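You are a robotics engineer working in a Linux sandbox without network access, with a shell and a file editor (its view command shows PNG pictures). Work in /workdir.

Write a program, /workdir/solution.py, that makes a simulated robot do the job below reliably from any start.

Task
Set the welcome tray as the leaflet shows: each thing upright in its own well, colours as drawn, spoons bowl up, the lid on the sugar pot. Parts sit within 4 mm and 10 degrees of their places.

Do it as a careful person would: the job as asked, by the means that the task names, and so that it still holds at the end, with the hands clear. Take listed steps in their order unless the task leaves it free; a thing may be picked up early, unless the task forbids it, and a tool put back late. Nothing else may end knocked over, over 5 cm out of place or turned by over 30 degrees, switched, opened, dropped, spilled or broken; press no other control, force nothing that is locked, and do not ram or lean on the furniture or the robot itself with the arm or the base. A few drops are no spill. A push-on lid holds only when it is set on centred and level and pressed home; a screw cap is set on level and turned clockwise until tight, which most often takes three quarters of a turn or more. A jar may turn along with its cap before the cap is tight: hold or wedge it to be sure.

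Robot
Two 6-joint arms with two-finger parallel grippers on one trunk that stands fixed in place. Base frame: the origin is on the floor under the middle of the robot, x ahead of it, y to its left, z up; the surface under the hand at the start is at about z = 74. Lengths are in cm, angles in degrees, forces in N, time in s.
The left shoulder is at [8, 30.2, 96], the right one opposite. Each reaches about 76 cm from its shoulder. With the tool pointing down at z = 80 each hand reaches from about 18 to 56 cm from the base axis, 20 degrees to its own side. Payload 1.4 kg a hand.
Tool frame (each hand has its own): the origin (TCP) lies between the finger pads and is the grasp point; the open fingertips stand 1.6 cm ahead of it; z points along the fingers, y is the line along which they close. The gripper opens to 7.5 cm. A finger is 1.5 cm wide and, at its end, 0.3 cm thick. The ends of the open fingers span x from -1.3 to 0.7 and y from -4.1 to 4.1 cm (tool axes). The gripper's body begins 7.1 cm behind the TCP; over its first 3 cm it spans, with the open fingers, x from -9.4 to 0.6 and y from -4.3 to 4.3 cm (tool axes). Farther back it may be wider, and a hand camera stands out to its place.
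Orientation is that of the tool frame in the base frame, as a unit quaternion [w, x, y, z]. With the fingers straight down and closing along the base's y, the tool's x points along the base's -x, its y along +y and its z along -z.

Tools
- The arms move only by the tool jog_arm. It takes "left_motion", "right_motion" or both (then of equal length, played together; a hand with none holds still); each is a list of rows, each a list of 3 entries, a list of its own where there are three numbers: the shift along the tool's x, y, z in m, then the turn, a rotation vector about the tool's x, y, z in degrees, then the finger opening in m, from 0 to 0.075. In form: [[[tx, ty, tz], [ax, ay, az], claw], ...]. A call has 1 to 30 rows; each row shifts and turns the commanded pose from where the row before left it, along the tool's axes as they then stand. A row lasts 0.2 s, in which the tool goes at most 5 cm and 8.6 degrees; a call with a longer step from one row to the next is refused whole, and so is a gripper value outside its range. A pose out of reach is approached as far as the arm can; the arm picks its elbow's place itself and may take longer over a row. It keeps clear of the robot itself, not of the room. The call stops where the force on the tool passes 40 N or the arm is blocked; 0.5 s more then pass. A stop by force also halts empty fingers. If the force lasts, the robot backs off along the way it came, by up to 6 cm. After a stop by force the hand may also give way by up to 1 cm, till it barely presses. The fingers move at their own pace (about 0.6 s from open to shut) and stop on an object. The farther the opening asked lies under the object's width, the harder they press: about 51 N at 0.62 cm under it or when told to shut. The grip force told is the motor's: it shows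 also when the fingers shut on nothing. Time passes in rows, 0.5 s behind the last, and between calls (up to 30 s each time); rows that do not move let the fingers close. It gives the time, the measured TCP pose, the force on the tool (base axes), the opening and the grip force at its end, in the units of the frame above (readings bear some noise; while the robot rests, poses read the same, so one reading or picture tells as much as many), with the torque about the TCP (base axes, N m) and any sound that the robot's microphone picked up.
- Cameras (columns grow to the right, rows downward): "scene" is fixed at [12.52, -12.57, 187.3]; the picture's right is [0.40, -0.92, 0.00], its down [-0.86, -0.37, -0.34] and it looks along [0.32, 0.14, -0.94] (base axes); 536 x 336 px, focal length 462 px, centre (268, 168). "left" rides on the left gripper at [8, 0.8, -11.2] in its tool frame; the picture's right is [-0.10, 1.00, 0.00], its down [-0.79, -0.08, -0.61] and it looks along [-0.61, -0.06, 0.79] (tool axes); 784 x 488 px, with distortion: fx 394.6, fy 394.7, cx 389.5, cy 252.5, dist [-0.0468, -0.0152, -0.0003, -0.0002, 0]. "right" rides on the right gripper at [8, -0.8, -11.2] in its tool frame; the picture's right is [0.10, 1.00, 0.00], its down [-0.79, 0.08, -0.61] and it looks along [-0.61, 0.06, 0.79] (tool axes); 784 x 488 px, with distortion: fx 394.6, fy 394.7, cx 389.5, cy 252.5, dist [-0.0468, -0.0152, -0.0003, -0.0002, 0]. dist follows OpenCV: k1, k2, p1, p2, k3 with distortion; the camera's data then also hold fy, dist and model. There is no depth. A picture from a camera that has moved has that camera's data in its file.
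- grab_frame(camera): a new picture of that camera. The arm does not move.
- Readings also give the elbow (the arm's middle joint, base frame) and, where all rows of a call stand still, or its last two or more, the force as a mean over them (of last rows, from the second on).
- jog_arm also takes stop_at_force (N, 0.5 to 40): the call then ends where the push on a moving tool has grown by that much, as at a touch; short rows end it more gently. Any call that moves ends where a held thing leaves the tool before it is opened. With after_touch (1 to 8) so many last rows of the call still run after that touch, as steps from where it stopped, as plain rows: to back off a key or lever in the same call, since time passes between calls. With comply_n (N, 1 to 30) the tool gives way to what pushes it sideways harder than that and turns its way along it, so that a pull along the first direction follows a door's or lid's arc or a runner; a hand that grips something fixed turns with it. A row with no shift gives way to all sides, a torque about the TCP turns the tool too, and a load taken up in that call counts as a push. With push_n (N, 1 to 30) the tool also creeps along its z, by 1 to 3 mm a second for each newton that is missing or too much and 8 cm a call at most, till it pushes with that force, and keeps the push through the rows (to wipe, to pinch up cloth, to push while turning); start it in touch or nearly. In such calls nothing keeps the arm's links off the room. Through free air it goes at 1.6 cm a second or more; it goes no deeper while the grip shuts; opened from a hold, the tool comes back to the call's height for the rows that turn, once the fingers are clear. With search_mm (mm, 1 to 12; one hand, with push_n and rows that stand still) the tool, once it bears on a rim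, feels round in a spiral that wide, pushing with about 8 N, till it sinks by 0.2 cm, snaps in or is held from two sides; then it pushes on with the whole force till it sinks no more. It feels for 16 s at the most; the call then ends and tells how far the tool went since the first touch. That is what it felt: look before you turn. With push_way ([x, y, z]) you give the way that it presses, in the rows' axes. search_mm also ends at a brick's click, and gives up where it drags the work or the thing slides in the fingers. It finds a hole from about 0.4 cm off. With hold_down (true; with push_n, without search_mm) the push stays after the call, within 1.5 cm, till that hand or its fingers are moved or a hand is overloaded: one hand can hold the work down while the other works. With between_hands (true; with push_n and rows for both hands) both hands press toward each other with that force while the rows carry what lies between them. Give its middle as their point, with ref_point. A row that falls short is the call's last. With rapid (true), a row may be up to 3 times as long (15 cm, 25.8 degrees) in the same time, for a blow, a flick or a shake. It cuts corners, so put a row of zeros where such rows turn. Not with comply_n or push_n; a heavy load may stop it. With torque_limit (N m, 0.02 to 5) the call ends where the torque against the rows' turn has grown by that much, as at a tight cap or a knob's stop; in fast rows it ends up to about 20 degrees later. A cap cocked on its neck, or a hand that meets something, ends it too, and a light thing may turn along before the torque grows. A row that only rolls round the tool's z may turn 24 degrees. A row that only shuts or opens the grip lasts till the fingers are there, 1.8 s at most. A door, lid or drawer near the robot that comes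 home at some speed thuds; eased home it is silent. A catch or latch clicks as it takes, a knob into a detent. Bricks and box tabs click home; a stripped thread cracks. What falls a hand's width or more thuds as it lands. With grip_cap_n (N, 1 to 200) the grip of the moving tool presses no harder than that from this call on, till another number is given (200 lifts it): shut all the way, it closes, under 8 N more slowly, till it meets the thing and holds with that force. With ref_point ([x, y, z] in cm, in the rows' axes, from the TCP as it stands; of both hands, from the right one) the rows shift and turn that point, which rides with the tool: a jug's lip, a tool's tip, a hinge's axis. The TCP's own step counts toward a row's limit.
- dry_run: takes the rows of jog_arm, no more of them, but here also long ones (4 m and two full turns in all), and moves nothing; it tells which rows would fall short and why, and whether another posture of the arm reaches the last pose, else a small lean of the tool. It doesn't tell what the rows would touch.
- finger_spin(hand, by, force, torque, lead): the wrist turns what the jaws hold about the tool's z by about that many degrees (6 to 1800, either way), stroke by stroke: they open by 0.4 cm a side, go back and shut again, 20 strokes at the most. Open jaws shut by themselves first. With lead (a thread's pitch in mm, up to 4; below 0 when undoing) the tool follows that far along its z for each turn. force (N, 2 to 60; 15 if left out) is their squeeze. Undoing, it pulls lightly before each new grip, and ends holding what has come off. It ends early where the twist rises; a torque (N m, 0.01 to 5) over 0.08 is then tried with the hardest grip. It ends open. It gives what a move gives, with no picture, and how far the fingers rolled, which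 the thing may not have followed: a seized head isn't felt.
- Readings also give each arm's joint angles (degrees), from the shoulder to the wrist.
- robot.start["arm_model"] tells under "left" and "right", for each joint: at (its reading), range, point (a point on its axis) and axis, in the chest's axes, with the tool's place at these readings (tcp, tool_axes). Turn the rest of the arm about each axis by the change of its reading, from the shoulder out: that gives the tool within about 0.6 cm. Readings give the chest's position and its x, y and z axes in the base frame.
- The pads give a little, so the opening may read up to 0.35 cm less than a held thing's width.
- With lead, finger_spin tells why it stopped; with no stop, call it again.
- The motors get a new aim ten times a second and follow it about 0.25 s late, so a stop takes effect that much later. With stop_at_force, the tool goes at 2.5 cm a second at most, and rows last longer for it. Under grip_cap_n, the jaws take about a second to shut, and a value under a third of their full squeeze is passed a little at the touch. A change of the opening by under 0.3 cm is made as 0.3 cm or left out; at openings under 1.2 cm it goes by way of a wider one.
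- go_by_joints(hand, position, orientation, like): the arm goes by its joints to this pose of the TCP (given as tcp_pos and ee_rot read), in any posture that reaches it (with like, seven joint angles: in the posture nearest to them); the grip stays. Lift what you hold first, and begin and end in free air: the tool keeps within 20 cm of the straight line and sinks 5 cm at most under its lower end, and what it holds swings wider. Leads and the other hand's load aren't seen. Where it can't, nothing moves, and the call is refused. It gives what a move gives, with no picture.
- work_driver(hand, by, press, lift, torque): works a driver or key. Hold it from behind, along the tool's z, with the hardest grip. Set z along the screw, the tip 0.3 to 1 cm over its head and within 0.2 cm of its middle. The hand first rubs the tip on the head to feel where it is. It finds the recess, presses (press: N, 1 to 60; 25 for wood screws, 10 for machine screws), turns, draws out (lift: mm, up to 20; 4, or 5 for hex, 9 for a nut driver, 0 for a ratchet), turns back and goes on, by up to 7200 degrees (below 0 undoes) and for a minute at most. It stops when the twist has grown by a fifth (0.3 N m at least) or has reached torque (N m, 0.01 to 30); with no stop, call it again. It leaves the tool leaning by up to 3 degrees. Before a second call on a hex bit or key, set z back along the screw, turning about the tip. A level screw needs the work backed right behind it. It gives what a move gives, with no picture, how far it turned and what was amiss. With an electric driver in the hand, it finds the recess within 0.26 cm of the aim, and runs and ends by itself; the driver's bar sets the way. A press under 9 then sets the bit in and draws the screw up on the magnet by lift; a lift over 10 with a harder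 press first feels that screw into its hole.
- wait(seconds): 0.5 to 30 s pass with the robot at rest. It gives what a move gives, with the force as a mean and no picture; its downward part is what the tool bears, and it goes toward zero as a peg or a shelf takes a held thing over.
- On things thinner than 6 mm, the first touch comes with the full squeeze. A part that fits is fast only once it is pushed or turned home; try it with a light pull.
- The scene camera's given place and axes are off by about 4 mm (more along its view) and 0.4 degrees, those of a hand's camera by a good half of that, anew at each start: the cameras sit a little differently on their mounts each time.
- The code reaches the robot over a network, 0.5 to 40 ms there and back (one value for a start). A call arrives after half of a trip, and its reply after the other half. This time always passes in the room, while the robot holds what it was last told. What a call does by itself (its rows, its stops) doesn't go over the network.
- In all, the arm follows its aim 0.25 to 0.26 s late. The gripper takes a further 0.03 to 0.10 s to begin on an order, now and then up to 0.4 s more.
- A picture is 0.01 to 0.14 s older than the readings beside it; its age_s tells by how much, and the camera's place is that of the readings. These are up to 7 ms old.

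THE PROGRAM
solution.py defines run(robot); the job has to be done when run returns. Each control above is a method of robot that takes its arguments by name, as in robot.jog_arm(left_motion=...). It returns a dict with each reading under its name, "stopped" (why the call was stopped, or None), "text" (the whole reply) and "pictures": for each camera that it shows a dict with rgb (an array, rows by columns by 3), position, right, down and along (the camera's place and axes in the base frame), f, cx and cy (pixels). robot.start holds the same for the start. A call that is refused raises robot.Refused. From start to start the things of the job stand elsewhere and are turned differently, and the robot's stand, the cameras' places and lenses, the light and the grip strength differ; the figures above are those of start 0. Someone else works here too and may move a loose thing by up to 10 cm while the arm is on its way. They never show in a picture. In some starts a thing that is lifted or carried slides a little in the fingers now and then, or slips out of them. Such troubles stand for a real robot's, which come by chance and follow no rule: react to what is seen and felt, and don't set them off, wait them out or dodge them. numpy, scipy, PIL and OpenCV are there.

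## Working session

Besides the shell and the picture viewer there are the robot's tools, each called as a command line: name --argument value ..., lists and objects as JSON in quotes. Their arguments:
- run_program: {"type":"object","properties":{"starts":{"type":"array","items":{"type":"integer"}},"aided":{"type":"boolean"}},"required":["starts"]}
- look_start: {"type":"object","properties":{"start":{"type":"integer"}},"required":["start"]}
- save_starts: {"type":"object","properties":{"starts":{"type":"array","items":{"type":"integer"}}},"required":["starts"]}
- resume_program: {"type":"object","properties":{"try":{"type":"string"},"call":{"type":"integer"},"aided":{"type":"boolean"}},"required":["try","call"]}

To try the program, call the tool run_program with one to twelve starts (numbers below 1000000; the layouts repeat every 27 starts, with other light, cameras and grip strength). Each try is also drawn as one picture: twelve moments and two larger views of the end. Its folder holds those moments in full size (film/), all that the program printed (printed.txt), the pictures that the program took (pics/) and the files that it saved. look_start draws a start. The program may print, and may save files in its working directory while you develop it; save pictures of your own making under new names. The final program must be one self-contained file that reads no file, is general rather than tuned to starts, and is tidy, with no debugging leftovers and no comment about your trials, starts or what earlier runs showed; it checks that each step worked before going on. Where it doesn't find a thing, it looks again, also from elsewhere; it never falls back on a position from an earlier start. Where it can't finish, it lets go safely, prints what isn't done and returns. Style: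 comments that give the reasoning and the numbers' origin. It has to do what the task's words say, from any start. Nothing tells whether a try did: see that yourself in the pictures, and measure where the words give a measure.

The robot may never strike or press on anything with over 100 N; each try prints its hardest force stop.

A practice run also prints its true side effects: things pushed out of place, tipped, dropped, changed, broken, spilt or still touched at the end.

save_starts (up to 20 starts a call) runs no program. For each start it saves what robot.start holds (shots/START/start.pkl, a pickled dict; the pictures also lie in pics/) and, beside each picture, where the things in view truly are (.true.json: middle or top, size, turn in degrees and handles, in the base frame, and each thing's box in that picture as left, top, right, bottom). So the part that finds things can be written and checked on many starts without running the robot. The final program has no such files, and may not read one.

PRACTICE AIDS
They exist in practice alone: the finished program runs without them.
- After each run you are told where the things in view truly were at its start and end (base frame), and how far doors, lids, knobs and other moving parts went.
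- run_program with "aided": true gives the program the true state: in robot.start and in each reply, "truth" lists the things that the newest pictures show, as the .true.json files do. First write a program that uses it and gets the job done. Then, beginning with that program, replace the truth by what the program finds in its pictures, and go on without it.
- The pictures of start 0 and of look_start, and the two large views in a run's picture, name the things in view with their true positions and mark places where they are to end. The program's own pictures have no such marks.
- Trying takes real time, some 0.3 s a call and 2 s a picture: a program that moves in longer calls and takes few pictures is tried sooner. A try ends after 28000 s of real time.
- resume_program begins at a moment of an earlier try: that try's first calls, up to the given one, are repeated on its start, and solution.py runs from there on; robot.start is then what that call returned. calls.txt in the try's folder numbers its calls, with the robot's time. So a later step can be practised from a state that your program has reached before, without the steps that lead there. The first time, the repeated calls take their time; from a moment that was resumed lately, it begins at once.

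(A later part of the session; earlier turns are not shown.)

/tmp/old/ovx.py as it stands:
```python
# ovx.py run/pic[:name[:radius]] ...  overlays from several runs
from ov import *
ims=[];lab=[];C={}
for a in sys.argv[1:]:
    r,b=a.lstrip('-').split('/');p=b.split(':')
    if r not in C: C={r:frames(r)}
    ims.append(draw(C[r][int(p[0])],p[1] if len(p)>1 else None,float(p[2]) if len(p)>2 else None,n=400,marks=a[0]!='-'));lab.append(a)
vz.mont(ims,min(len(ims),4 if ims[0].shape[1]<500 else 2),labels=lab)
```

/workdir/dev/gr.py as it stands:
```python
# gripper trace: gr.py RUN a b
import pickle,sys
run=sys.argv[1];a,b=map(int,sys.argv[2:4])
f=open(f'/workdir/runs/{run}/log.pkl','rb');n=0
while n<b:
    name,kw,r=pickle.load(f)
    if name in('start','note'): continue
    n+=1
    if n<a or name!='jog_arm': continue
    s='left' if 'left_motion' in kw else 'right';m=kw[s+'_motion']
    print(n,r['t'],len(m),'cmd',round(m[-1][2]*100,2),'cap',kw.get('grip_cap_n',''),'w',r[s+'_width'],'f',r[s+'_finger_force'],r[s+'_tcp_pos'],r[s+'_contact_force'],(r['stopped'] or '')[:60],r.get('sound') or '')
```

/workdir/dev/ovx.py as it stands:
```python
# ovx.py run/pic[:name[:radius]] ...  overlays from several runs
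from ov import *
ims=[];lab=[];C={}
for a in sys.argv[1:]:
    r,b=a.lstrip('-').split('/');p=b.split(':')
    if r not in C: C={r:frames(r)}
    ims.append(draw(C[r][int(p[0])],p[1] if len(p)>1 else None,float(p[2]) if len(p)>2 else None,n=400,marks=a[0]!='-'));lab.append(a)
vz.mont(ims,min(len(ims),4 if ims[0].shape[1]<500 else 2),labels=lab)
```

View /tmp/a.png

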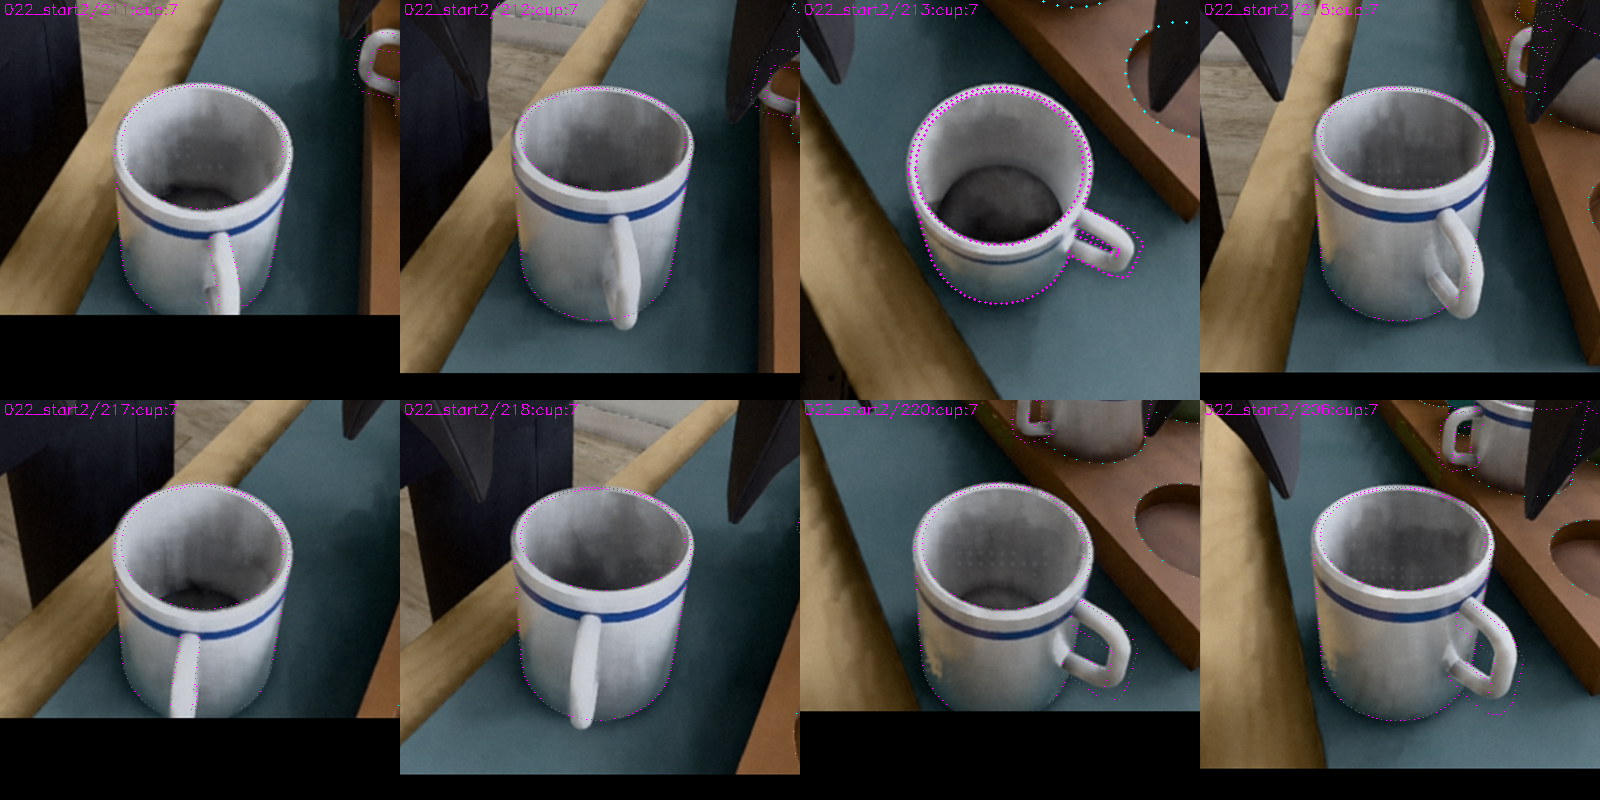

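```bash
cd /workdir/runs/022_start2; awk '$1>=668 && $1<=745' log.txt | cut -c1-150 | sed 's/  */ /g' | grep -v "confirm cup" | sed 's/err\[.*//' | head -64
```

```text
 668 pic 140 right 243/0.88 d0.03,0.01
 668 ===== spoon 1 cpu 88
 670 PICK spoon right [ 9.22 -27.48 80.96] lean 25 w2.1 site [0. 0. 9.] [-7. 36. -1. 31. 3. -7.]
 673 pic 141 right 26/0.90 d0.01,0.02
 673 confirm spoon True spoon 4 c0.13 s0.88 d0.08 [ 9.16 -27.5 80.93] 
 676 pic 142 right 20/0.80 d0.01,0.02 23/0.92 d0.02,0.03
 676 confirm spoon True spoon 4 c0.14 s0.79 d0.04 [ 9.16 -27.47 80.9 ] 
 677 glide [-0.05 -0.04 -0.87] miss [-0.07 0.09 -0.06] 0.1 
 678 glide [ 0.07 -0.1 -2.43] miss [-0.01 -0.06 0.05] 0.2 
 679 glide [ 0.01 0.06 -0.85] miss [0. 0.09 0.08] 0.4 
 680 shut 2.04 35.3
 681 glide [0. 0. 3.] miss [-0.08 -0.01 -0.32] 0.4 [ 9.11 -27.34 78.23]
 682 pic 143 right 27/0.75 d0.03,0.03
 682 load s0.90 w2.04 dh [-0.09 0.02 0.01 -0.04 -1.41 0.03] foot [ 9.34 -27.35 78.3 ] 
 684 PUT [ -0.55 -11.4 75.6 ] 1.8 lean 23 [17. 22. 20. 27. -7. 16.]
 685 pic 144 right 110/0.89 d0.02,0.03
 685 load s0.85 w2.04 dh [-0.09 -0. 0.01 0.07 -1.41 -0.02] foot [ -0.53 -11.36 79.68] 
 686 glide [-0.01 -0.02 -1.28] miss [-0.01 0.01 -0.07] 0.2 [ -0.56 -11.38 78.33]
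 687 glide [ 0.01 -0.01 -0.43] miss [-0.07 -0.04 -0.08] 0.2 [ -0.6 -11.42 77.82]
 688 pic 145 right 105/0.83 d0.04,0.07
 688 load s0.90 w2.04 dh [-0.09 0. -0. 0.08 -1.3 -0.02] foot [ -0.61 -11.4 77.84] 
 689 glide [ 0.07 0.02 -0.19] miss [ 0.1 0.02 -0.06] 0.2 [ -0.45 -11.41 77.59]
 690 glide [-0.1 -0.02 -0.69] miss [-0.01 -0.03 0.08] 0.2 [ -0.58 -11.46 76.98]
 691 glide [ 0.01 0.03 -0.5 ] miss [-0.06 -0.04 -0.06] 0.2 [ -0.62 -11.48 76.42]
 692 glide [ 0.06 0.04 -1. ] miss [-0.07 -0.09 0.27] 0.2 [ -0.63 -11.52 75.69]
 693 glide [ 0.07 0.09 -0.5 ] miss [-0.01 -0. 0.51] 0.2 [ -0.53 -11.42 75.71]
 693 DOWN True [ 0.02 -0.02 0.11]
 696 glide [-0. 0.01 3. ] miss [-0.09 -0.04 -0.07] 0.1 
 698 pic 146 right 102/0.83 d0.03,0.07
 698 confirm spoon True c-0.03 s0.90 d0.28 
 700 PICK spoon right [ -0.29 -11.46 81.16] lean 8 w2.1 site [0. 0. 9.] [15. 35. -1. 50. -2. 15.]
 703 pic 147 right 151/0.82 d0.02,0.08
 703 confirm spoon True c-0.09 s0.74 d0.14 
 706 pic 148 right 149/0.87 d0.04,0.04
 706 confirm spoon True c-0.11 s0.83 d0.20 
 707 glide [-0.16 -0.11 -0.64] miss [-0.03 0.03 0.01] 0.4 
 708 glide [ 0.03 -0.01 -2.53] miss [ 0.04 -0.01 0.05] 0.2 
 709 glide [-0.04 0.02 -0.85] miss [-0.1 0.04 -0.17] 0.3 
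 710 glide [ 0.1 -0.04 0.17] miss [ 0.06 -0.12 0.07] 0.4 
 711 shut 2.06 37.0
 712 glide [0. 0. 3.] miss [ 0. -0.02 -0.12] 0.2 [ -0.65 -11.52 78.79]
 713 pic 149 right 149/0.89 d0.02,0.02
 713 load s0.81 w2.05 dh [ 0.1 0.01 0.08 -0.29 1.28 0.01] foot [ -0.86 -11.46 78.73] 
 715 PUT [ -0.55 -11.4 75.6 ] 1.8 lean 13 [16. 29. 7. 42. -4. 16.]
 716 pic 150 right 142/0.87 d0.02,0.02
 716 load s0.80 w2.06 dh [ 0. 0.02 0.08 -0.19 -0.23 0.05] foot [ -0.39 -11.48 79.27] 
 717 glide [ 0.05 0.08 -0.86] miss [-0.11 0.03 0. ] 0.3 [ -0.7 -11.37 78.4 ]
 718 glide [ 0.11 -0.03 -0.5 ] miss [-0.01 -0.09 -0.14] 0.4 [ -0.59 -11.51 77.76]
 719 pic 151 right 139/0.87 d0.04,0.07
 719 load SLID s0.94 w2.05 dh [-1.27 0.15 1.12 -1.14 -5.89 -0.29] foot [ 1.4 -11.3 77.05] 
 719 DOWN None [1.95 0.1 1.45]
 721 PUT [ -0.55 -11.4 75.6 ] 1.8 lean 6 [16. 33. -1. 53. -3. 16.]
 722 pic 152 right 204/0.89 d0.03,0.06
 722 load s0.79 w2.05 dh [ 0.07 0. 0.02 0.16 0.79 -0.21] foot [ -0.67 -11.44 79.5 ] 
 723 glide [ 0.08 0.02 -1.11] miss [ 0.06 -0.02 -0.03] 0.1 [ -0.49 -11.42 78.37]
 724 glide [-0.06 0.02 -0.47] miss [0.02 0.01 0.05] 0.1 [ -0.5 -11.39 77.95]
 725 pic 153 right 184/0.89 d0.03,0.04
 725 load s0.83 w2.05 dh [ 0.07 0. 0.01 0.15 0.81 -0.21] foot [ -0.48 -11.39 77.97] 
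 726 glide [-0.04 -0.01 -0.31] miss [0.11 0.07 0.09] 0.4 [ -0.42 -11.26 77.74]
 727 glide [-0.11 -0.07 -0.84] miss [0.01 0.04 0.21] 0.1 [ -0.52 -11.35 77.11]
 728 stir 0.15 [ -0.65 -11.47 76.67]
 729 glide [ 0.05 0.03 -1. ] miss [ 0.25 -0.01 0.9 ] 0.7 [ -0.17 -11.42 76.59]
 730 glide [-0.25 0.01 3.02] miss [-0.01 -0.01 -0.09] 0.3 [ -0.61 -11.41 79.51]
 731 pic 154 right 206/0.91 d0.04,0.04
```

```bash
cd /workdir/dev; export OMP_NUM_THREADS=1; awk '$1>=442 && $1<=507' ../runs/022_start2/log.txt | grep -E "pic|jam|load|DOWN" | cut -c1-130 | sed 's/  */ /g'
```

```text
 442 pic 96 left 179/0.80 d0.04,0.09
 442 ===== red jam cpu 73
 444 PICK red jam left [-15.7 18.12 77.4 ] lean -0 w4.0 site [0. 0. 3.3] [-50. 22. 35. 33. -1. 66.]
 447 pic 97 left 229/0.84 d0.07,0.13
 447 confirm red jam True c0.69 s0.75 d0.04 err[-0.04 0.09 -0. ] tilt 0/0
 447 confirm orange jam True c0.72 s0.81 d0.06 err[-0.05 0.07 -0. ] tilt 0/0
 447 confirm purple jam True c0.52 s0.95 d0.14 err[ 0.01 0.1 -0. ] tilt 0/0
 450 pic 98 left 165/0.80 d0.03,0.03
 450 confirm red jam True c0.76 s0.79 d0.02 err[-0.03 0.07 -0.01] tilt 0/0
 450 confirm orange jam True c0.76 s0.83 d0.01 err[-0.05 0.06 0. ] tilt 0/0
 450 confirm purple jam True c0.71 s0.86 d0.03 err[ 0.01 0.07 -0. ] tilt 0/0
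 456 pic 99 left 145/0.80 d0.01,0.02
 456 load s0.77 w3.89 dh [ 0. -0.02 0.01 -0.01 0.43 -0.01] foot [-15.82 18.12 78.13] err[-0.07 0.03 -0.07] tilt 0/0
 459 pic 100 left 113/0.73 d0.07,0.06
 459 load s0.75 w3.89 dh [ 0.02 -0.03 0. -0.09 1.08 0.07] foot [-0.95 13.91 79.39] err[-0.02 0.03 -0.11] tilt 1/1
 462 pic 101 left 96/0.76 d0.02,0.01
 462 load s0.73 w3.89 dh [ 0.02 -0.04 0. -0.08 1.14 0.07] foot [-0.84 14.13 77.87] err[-0.08 -0.04 -0.13] tilt 0/1
 469 DOWN True [ 0.05 -0.02 -0.06]
 474 pic 102 left 144/0.75 d0.02,0.02
 474 confirm red jam True c0.48 s0.83 d0.19 err[-0.1 0.1 0.12] tilt 7/0
 476 PICK red jam left [-0.75 14.17 78.32] lean 5 w4.0 site [0. 0. 3.8] [-30. 45. -8. 50. 4. -58.]
 479 pic 103 left 124/0.84 d0.04,0.09
 479 confirm red jam True c0.44 s0.71 d0.48 err[-0.02 0.02 -0.35] tilt 15/0
 482 pic 104 left 101/0.78 d0.04,0.03
 482 confirm red jam True c0.53 s0.75 d0.10 err[ 0. 0.05 -0.44] tilt 15/0
 489 pic 105 left 47/0.41 d0.06,0.05 105/0.91 d0.12,0.15
 489 load s0.68 w3.9 dh [-0.08 -0.05 -0.02 0.06 -3.53 0.04] foot [-0.84 14.01 78.06] err[ 0.09 0.11 -0.48] tilt 11/0
 492 pic 106 left 219/0.87 d0.02,0.02
 492 load s0.66 w3.9 dh [-0.06 -0.03 -0. -0.07 -2.59 0. ] foot [-0.89 14.38 78.65] err[ 0.22 -0.13 -0.45] tilt 2/10
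 495 pic 107 left 227/0.92 d0.01,0.01
 495 load s0.65 w3.9 dh [-0.07 -0.03 -0.01 -0.07 -2.74 0. ] foot [-0.63 14.22 78. ] err[ 0.22 -0.15 -0.5 ] tilt 0/12
 500 DOWN True [ 0.16 -0.05 0.45]
 505 pic 108 left 258/0.80 d0.03,0.03
 505 confirm red jam True red jam c0.56 s0.41 d0.52 [-0.79 14.2 78.17] err[ 0.26 -0.27 -0.53] tilt 0/19
 505 ===== orange jam cpu 78
 507 PICK orange jam left [-18.7 8.13 77.4 ] lean -0 w4.0 site [0. 0. 3.3] [-52. 33. 18. 40. -1. -62.]
```

```bash
cd /workdir/dev; export OMP_NUM_THREADS=1; python ovx.py 022_start2/98:red:3.5 022_start2/101:red:3.5 022_start2/102:red:3.5 022_start2/104:red:3.5 -022_start2/98:red:3.5 -022_start2/101:red:3.5 -022_start2/102:red:3.5 -022_start2/108:red:3.5 -022_start2/121:orange:3.5 -022_start2/128:purple:3.5 -022_start2/134:pot:4.5 -022_start2/140:pot:4.5
```

```text
(no output)
```

View /tmp/a.png

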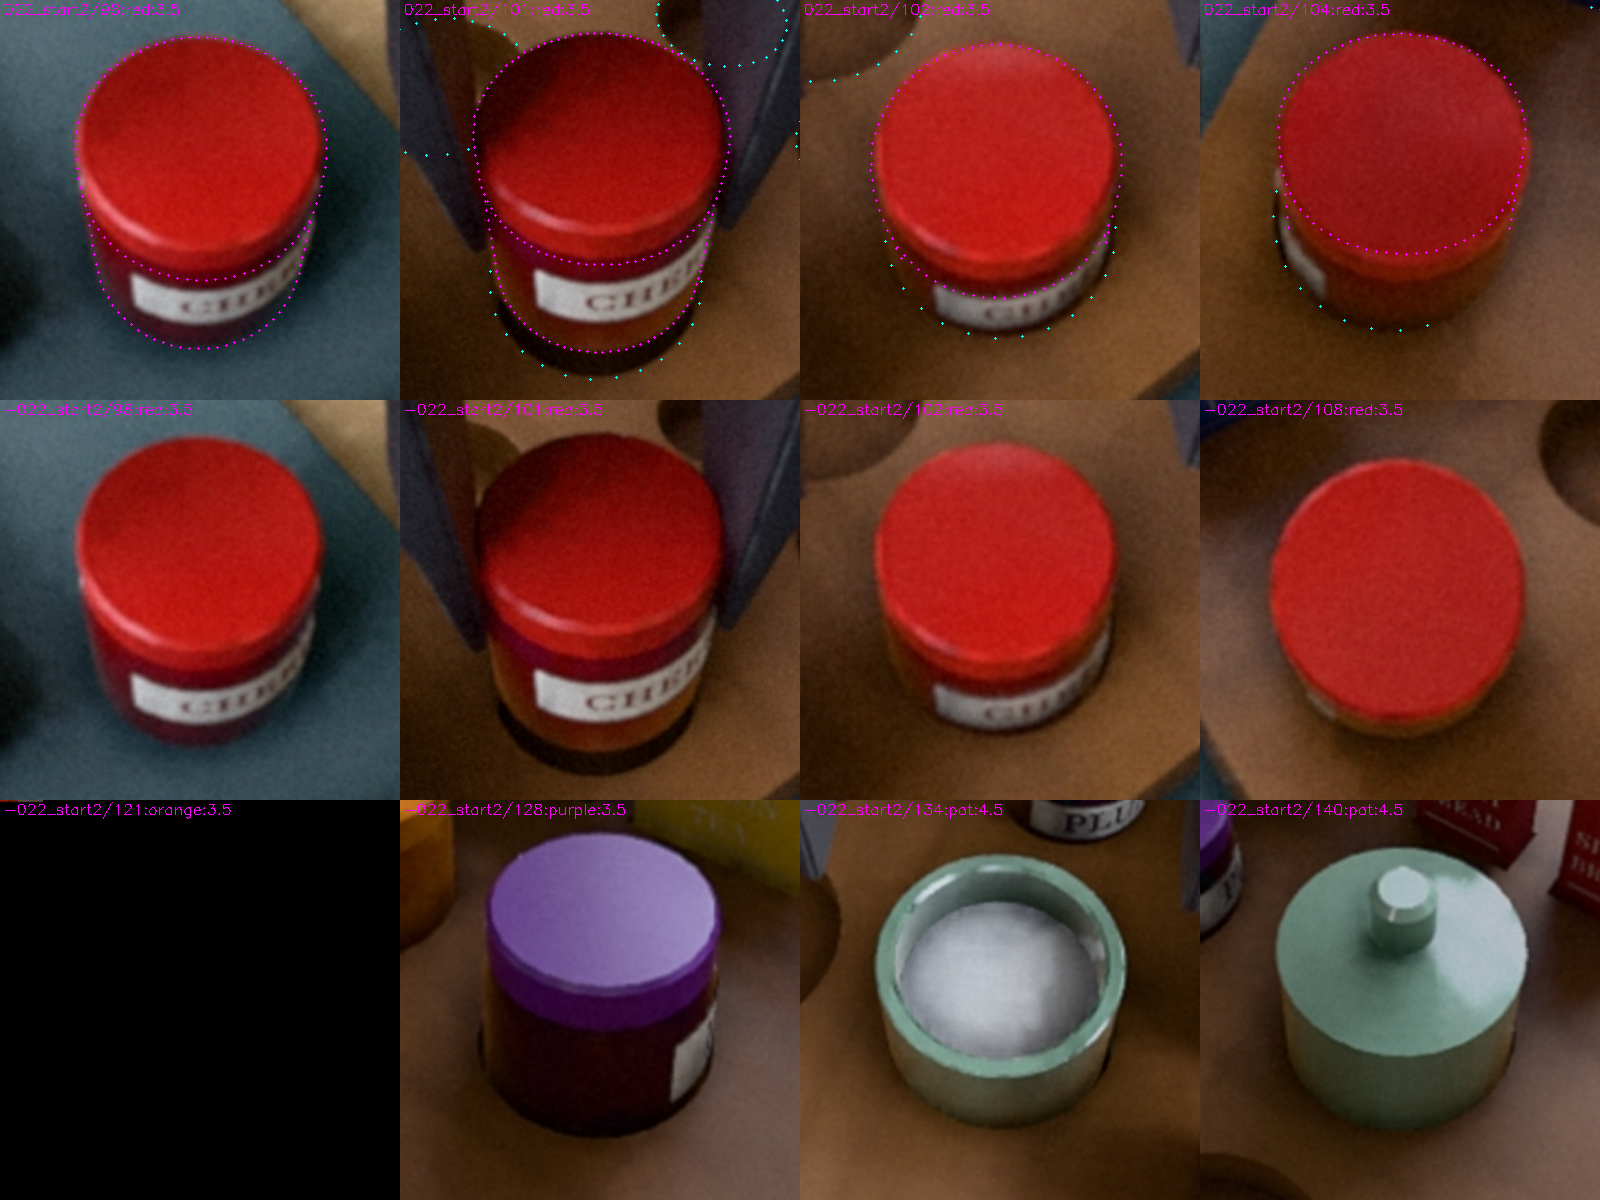

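```bash
cd /workdir/runs/022_start14; awk '($1>=504 && $1<=556) || ($1>=788 && $1<=797)' log.txt | grep -v pic | cut -c1-150 | sed 's/  */ /g' | head -70
```

```text
 504 glide [0. 0. 3.] miss [-0.13 -0.03 -0.13] 0.5 [-14.36 38.98 78.09]
 505 load s0.79 w3.91 dh [-0.01 0.02 -0.08 -0.07 1.88 -0.04] foot [-14.29 39.05 78.2 ] err[0.01 0.12 0.1 ] tilt 2/0
 507 PUT [-0.75 1.8 76. ] 1.4 lean 26 [-41. 53. -19. 31. -3. 4.]
 508 load s0.85 w3.91 dh [-0. 0.04 -0.09 -0.1 2.09 -0.07] foot [-0.91 1.92 79.69] err[-0.05 0.15 0.09] tilt 0/2
 509 glide [ 0.14 -0.12 -1.3 ] miss [-0.18 0.11 -0.23] 0.7 [-0.97 1.94 78.17]
 510 glide [ 0.18 -0.11 -0.27] miss [-0.05 0.1 -0.13] 0.3 [-0.81 1.91 77.77]
 511 load s0.79 w3.91 dh [ 0. 0.03 -0.09 -0.07 2.29 -0.09] foot [-0.76 1.87 77.77] err[-0.09 0.09 0.07] tilt 0/2
 512 glide [-0.02 -0.06 -0.13] miss [-0.09 0.11 -0.16] 0.3 [-0.84 1.93 77.49]
 513 glide [ 0.09 -0.11 -0.59] miss [0.03 0. 0.39] 0.3 [-0.71 1.78 77.3 ]
 514 stir 0.15 [-0.7 1.79 77.3 ]
 515 glide [-0.04 -0.01 -0.5 ] miss [ 0.03 -0.01 0.5 ] 0.2 [-0.71 1.78 77.29]
 516 glide [-0.03 0.01 2.31] miss [ 0.03 0.03 -0.18] 0.1 [-0.73 1.83 79.42]
 517 load s0.80 w3.91 dh [-0. 0.03 -0.09 -0.32 2.18 0.04] foot [-0.69 1.76 79.44] err[-0.14 0.19 0.14] tilt 0/2
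 518 glide [-0.06 0.04 -1.04] miss [0.01 0.02 0.04] 0.1 [-0.74 1.82 78.43]
 519 glide [-0.01 -0.02 -0.54] miss [-0.03 -0.08 0.03] 0.3 [-0.77 1.7 77.93]
 520 load s0.78 w3.91 dh [ 0. 0.03 -0.09 -0.29 2.37 0.02] foot [-0.72 1.68 77.95] err[-0.06 0.12 0.15] tilt 0/2
 521 glide [-0.04 0.11 -0.3 ] miss [ 0.1 -0.05 0.14] 0.4 [-0.63 1.73 77.79]
 522 glide [-0.1 0.05 -0.89] miss [ 0.09 -0.1 0.44] 0.5 [-0.63 1.68 77.34]
 523 stir 0.18 [-0.61 1.67 77.34]
 524 glide [-0.12 0.11 -0.5 ] miss [ 0.12 -0.12 0.51] 0.3 [-0.61 1.67 77.35]
 525 glide [-0.12 0.12 2.25] miss [-0.05 0.11 -0.4 ] 0.5 [-0.84 1.92 79.19]
 526 load s0.81 w3.91 dh [-0. 0.03 -0.08 -0.24 1.96 0.03] foot [-0.78 1.85 79.21] err[-0.12 0.19 0.11] tilt 0/2
 527 glide [-0.08 0.05 -0.81] miss [-0.05 0.03 -0.09] 0.1 [-0.91 1.94 78.31]
 528 glide [ 0.05 -0.03 -0.41] miss [-0.02 0.02 -0.05] 0.2 [-0.88 1.93 77.84]
 529 load s0.82 w3.91 dh [-0. 0.03 -0.08 -0.22 2.09 0.03] foot [-0.84 1.91 77.87] err[-0.17 0.14 0.07] tilt 0/2
 530 glide [-0.04 0.01 -0.22] miss [ 0.08 -0.09 0.16] 0.2 [-0.76 1.81 77.82]
 531 glide [-0.08 0.09 -0.91] miss [ 0.15 -0.05 0.35] 0.4 [-0.68 1.84 77.25]
 532 stir 0.21 [-0.89 1.82 77.12]
 533 glide [ 0.05 0.09 -0.5 ] miss [ 0.05 -0.05 0.54] 0.3 [-0.8 1.85 77.16]
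 534 glide [-0.05 0.05 2.44] miss [-0.03 0.06 -0.31] 0.4 [-0.91 1.98 79.29]
 535 load s0.86 w3.91 dh [-0. 0.03 -0.09 -0.44 2.21 0.1 ] foot [-0.85 1.96 79.3 ] err[-0.09 0.18 0.1 ] tilt 0/2
 536 glide [ 0.17 -0.26 -0.91] miss [-0.02 0.07 -0.02] 0.2 [-0.67 1.77 78.38]
 537 glide [ 0.02 -0.07 -0.48] miss [0.07 0.02 0.07] 0.1 [-0.58 1.71 77.97]
 538 load s0.82 w3.91 dh [-0. 0.03 -0.09 -0.43 2.24 0.1 ] foot [-0.56 1.68 77.97] err[-0.11 0.11 0.07] tilt 0/2
 539 glide [-0.1 0.01 -0.32] miss [0.08 0.01 0.18] 0.2 [-0.56 1.69 77.83]
 540 glide [-0.08 -0.01 -0.93] miss [ 0.06 -0.06 0.47] 0.2 [-0.58 1.62 77.37]
 541 stir 0.24 [-0.58 1.63 77.32]
 542 glide [-0.05 0.04 -0.5 ] miss [ 0.09 -0.03 0.51] 0.4 [-0.54 1.64 77.33]
 543 glide [-0.09 0.03 2.27] miss [-0.03 0.04 -0.26] 0.2 [-0.69 1.74 79.34]
 544 load s0.81 w3.91 dh [ 0. 0.04 -0.09 -0.48 2.21 0.11] foot [-0.64 1.73 79.38] err[-0.18 0.15 0.08] tilt 0/2
 545 glide [-0.31 0.31 -0.98] miss [-0.1 0.07 -0.35] 0.2 [-1.05 2.1 78.05]
 546 glide [ 0.1 -0.07 -0.15] miss [ 0.04 -0.07 0.17] 0.2 [-0.89 1.95 78.08]
 547 load s0.84 w3.91 dh [ 0. 0.03 -0.1 -0.45 2.26 0.1 ] foot [-0.88 1.91 78.11] err[-0.13 0.15 0.11] tilt 0/3
 548 glide [-0.07 0.1 -0.46] miss [-0.01 0.03 -0.04] 0.1 [-0.96 2.07 77.61]
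 549 glide [ 0.01 -0.03 -0.71] miss [ 0.01 -0.1 0.12] 0.1 [-0.94 1.92 77.02]
 550 glide [-0.01 0.1 -0.5 ] miss [-0.01 0.02 -0.04] 0.0 [-0.95 2.05 76.49]
 551 glide [ 0.01 -0.02 -0.5 ] miss [-0.03 -0.05 0.23] 0.2 [-0.97 1.97 76.22]
 552 glide [ 0.03 0.05 -0.5 ] miss [0. 0. 0.44] 0.4 [-0.94 2.01 76.16]
 552 DOWN True [-0.19 0.21 0.16]
 555 glide [0.02 0.02 3. ] miss [ 0.12 -0.09 0.08] 0.6 
 788 PUT [-7.55 5.2 76.2 ] 1.2 lean 1 [-48. 52. -17. 56. -1. 87.]
 789 load s0.82 w3.47 dh [ 0.01 -0.04 -0.13 0.89 0.89 -0. ] foot [-7.19 5.27 79.98] err[0.03 0.1 0.08] tilt 1/2
 790 glide [-0.3 -0.06 -1.58] miss [ 0.08 0.12 -0.11] 0.2 [-7.47 5.34 78.29]
 791 glide [-0.08 -0.12 -0.39] miss [ 0.06 0. -0.01] 0.2 [-7.48 5.2 77.89]
 792 load s0.85 w3.47 dh [ 0.01 -0.04 -0.14 0.9 0.89 -0. ] foot [-7.42 5.16 77.93] err[0.03 0.09 0.13] tilt 0/2
 793 glide [-0.13 0.05 -0.28] miss [ 0.09 -0.07 0.14] 0.3 [-7.44 5.12 77.79]
 794 glide [-0.09 0.07 -0.89] miss [0. 0.05 0.29] 0.1 [-7.54 5.25 77.19]
 795 stir 0.15 [-7.59 5.34 76.59]
 796 glide [ 0.04 -0.11 -0.5 ] miss [-0.07 0.1 0.24] 0.3 [-7.62 5.32 76.33]
 797 glide [ 0.07 -0.1 -0.5 ] miss [-0. 0.14 0.48] 0.4 [-7.55 5.36 76.31]
 797 DOWN True [0. 0.16 0.11]
```

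```bash
cd /workdir/dev; for s in 6 9; do grep -vE "confirm|found|mount" ../runs/021_start$s/log.txt | awk '/=====/{f=1} f' | head -22 | cut -c1-150 | sed 's/  */ /g'; done; python gr.py 021_start6 90 102
```

```text
 84 ===== card cpu 54
 88 PICK card right [ 9.01 -36.69 80.83] lean 24 w0.2 site [ 0. 0. 10.3] [ -14. 58. -42. 60. 28. -105.]
 91 pic 27 right 139/0.69 d0.07,0.06
 94 pic 28 right 85/0.72 d0.03,0.04
 95 glide [-0.5 0.21 -0.13] miss [-0.04 -0.01 -0.25] 0.4 
 96 glide [ 0.38 0.01 -0.63] miss [-0.06 0.04 0.07] 0.2 
 97 glide [ 0.34 -0.04 -0.81] miss [ 0.04 -0.04 0.04] 0.4 
 99 shut 0.4 7.7
 100 glide [0. 0. 3.] miss [-1.18 0.1 -1.37] 3.7 [ 10.23 -36.56 77.48]
 100 cc light aim [ -1.51 -38.75 1.98] is [ -2.76 -38.64 0.59] w 0.08 F [0.2, -1.1, -0.2]
 101 shut 0.08 56.3
 102 pic 29 right 72/0.76 d0.02,0.03
 102 load SLID s0.58 w0.08 dh [ 4.14 0.28 -4.37 -2.47 43.11 1.25] foot [ 8.5 -45.74 80.9 ] 
 104 PUT [10.25 2. 76.5 ] 0.9 lean 15 [ 18. 66. -42. 19. 56. -56.]
 105 glide [-2.28 -0.3 -0.55] miss [-0.05 0.11 -0.23] 0.4 [ 9.85 2.43 78.99]
 105 cc firm aim [-0.35 0.4 1.5 ] is [-0.39 0.44 1.31] w 0.08 F [4.0, 2.4, 0.3]
 106 pic 30 right 116/0.86 d0.01,0.08
 106 load s0.53 w0.08 dh [-0.03 -0.04 -0.01 0.3 0.01 -0.34] foot [ 9.91 2.39 79.06] 
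 107 glide [ 0.07 -0.09 -0.72] miss [0.19 0.05 0.55] 0.7 [10.2 2.49 78.88]
 107 cc firm aim [-0.35 0.4 0.6 ] is [-0.05 0.51 1.15] w 0.08 F [0.5, 0.2, 1.1]
 108 pic 31 right 113/0.85 d0.06,0.02
 108 load s0.56 w0.08 dh [-0.02 -0.04 0. 0.34 -0.07 -0.33] foot [10.15 2.48 78.9 ] 
 86 ===== card cpu 49
 90 PICK card right [ 8.99 -36.7 80.89] lean 12 w0.2 site [ 0. 0. 10.3] [-23. 57. -39. 46. -2. 70.]
 93 pic 27 right 7/0.37 d0.09,0.05 18/0.95 d0.17,0.10
 96 pic 28 right 9/0.47 d0.00,0.00 18/0.95 d0.21,0.18
 97 glide [-0.64 0.16 0.02] miss [-0.03 0.03 -0.12] 0.4 
 98 glide [ 0.45 -0.03 -0.82] miss [ 0.09 -0.03 0.26] 0.3 
 99 glide [ 0.23 0.03 -0.99] miss [ 0.18 -0.04 0.36] 0.7 
 100 glide [-0.18 0.04 -0.36] miss [-0.23 0.11 -0.59] 0.8 
 100 PRINT card: the fingers met something at the card
 101 SEARCH ['card']
 104 pic 29 right 14/0.52 d0.05,0.07 18/0.67 d0.12,0.09
 107 pic 30 right 36/0.62 d0.03,0.07
 110 pic 31 right 58/0.53 d0.06,0.04
 113 pic 32 right 39/0.54 d0.05,0.09
 113 SEARCHED, missing []
 115 PICK card right [ 8.96 -36.71 80.87] lean -0 w0.2 site [ 0. 0. 10.3] [-27. 58. -38. 43. 13. 66.]
 118 pic 33 right 17/0.81 d0.04,0.03 19/0.90 d0.06,0.05
 121 pic 34 right 10/0.48 d0.02,0.03 20/0.95 d0.11,0.10
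 122 glide [-0.96 -0.1 -0.77] miss [ 0.03 0.08 -0.32] 0.5 
 123 glide [ 0.44 -0.08 -0.51] miss [-0.03 0.01 0.22] 0.2 
 124 glide [ 0.43 -0.01 -0.91] miss [ 0.05 -0.17 0.18] 0.5 
 125 glide [-0.05 0.17 -0.18] miss [-0.04 -0.09 -0.09] 0.2 
90 163.9 26 cmd 3.0 cap  w 3.04 f 0.0 [61.37, -40.0, 91.9] [-2.2, 0.8, 0.6]  
93 165.6 5 cmd 3.0 cap  w 3.04 f 0.1 [61.72, -39.91, 88.15] [1.4, -1.0, -0.5]  
95 166.9 3 cmd 3.0 cap  w 3.04 f 0.0 [61.17, -39.69, 87.8] [10.5, -3.5, 0.4]  
96 168.4 5 cmd 3.0 cap  w 3.04 f 0.1 [61.49, -39.64, 87.25] [-1.0, -0.1, 0.3]  
97 169.8 4 cmd 3.0 cap  w 3.04 f 0.0 [61.85, -39.72, 86.45] [-2.2, 0.4, -0.8]  
98 171.9 6 cmd 0.66 cap  w 0.68 f 0.1 [61.85, -39.75, 86.45] [-2.9, 1.4, -0.2]  
99 173.4 4 cmd 0.0 cap 4.0 w 0.4 f 7.7 [61.42, -39.69, 86.48] [-0.5, 0.0, 1.5]  
100 175.7 6 cmd 0.0 cap  w 0.08 f 56.4 [60.23, -39.62, 88.11] [0.2, -1.1, -0.2]  
101 177.0 4 cmd 0.0 cap 40.0 w 0.08 f 56.3 [60.21, -39.62, 88.11] [1.6, -0.2, -0.5]  
```

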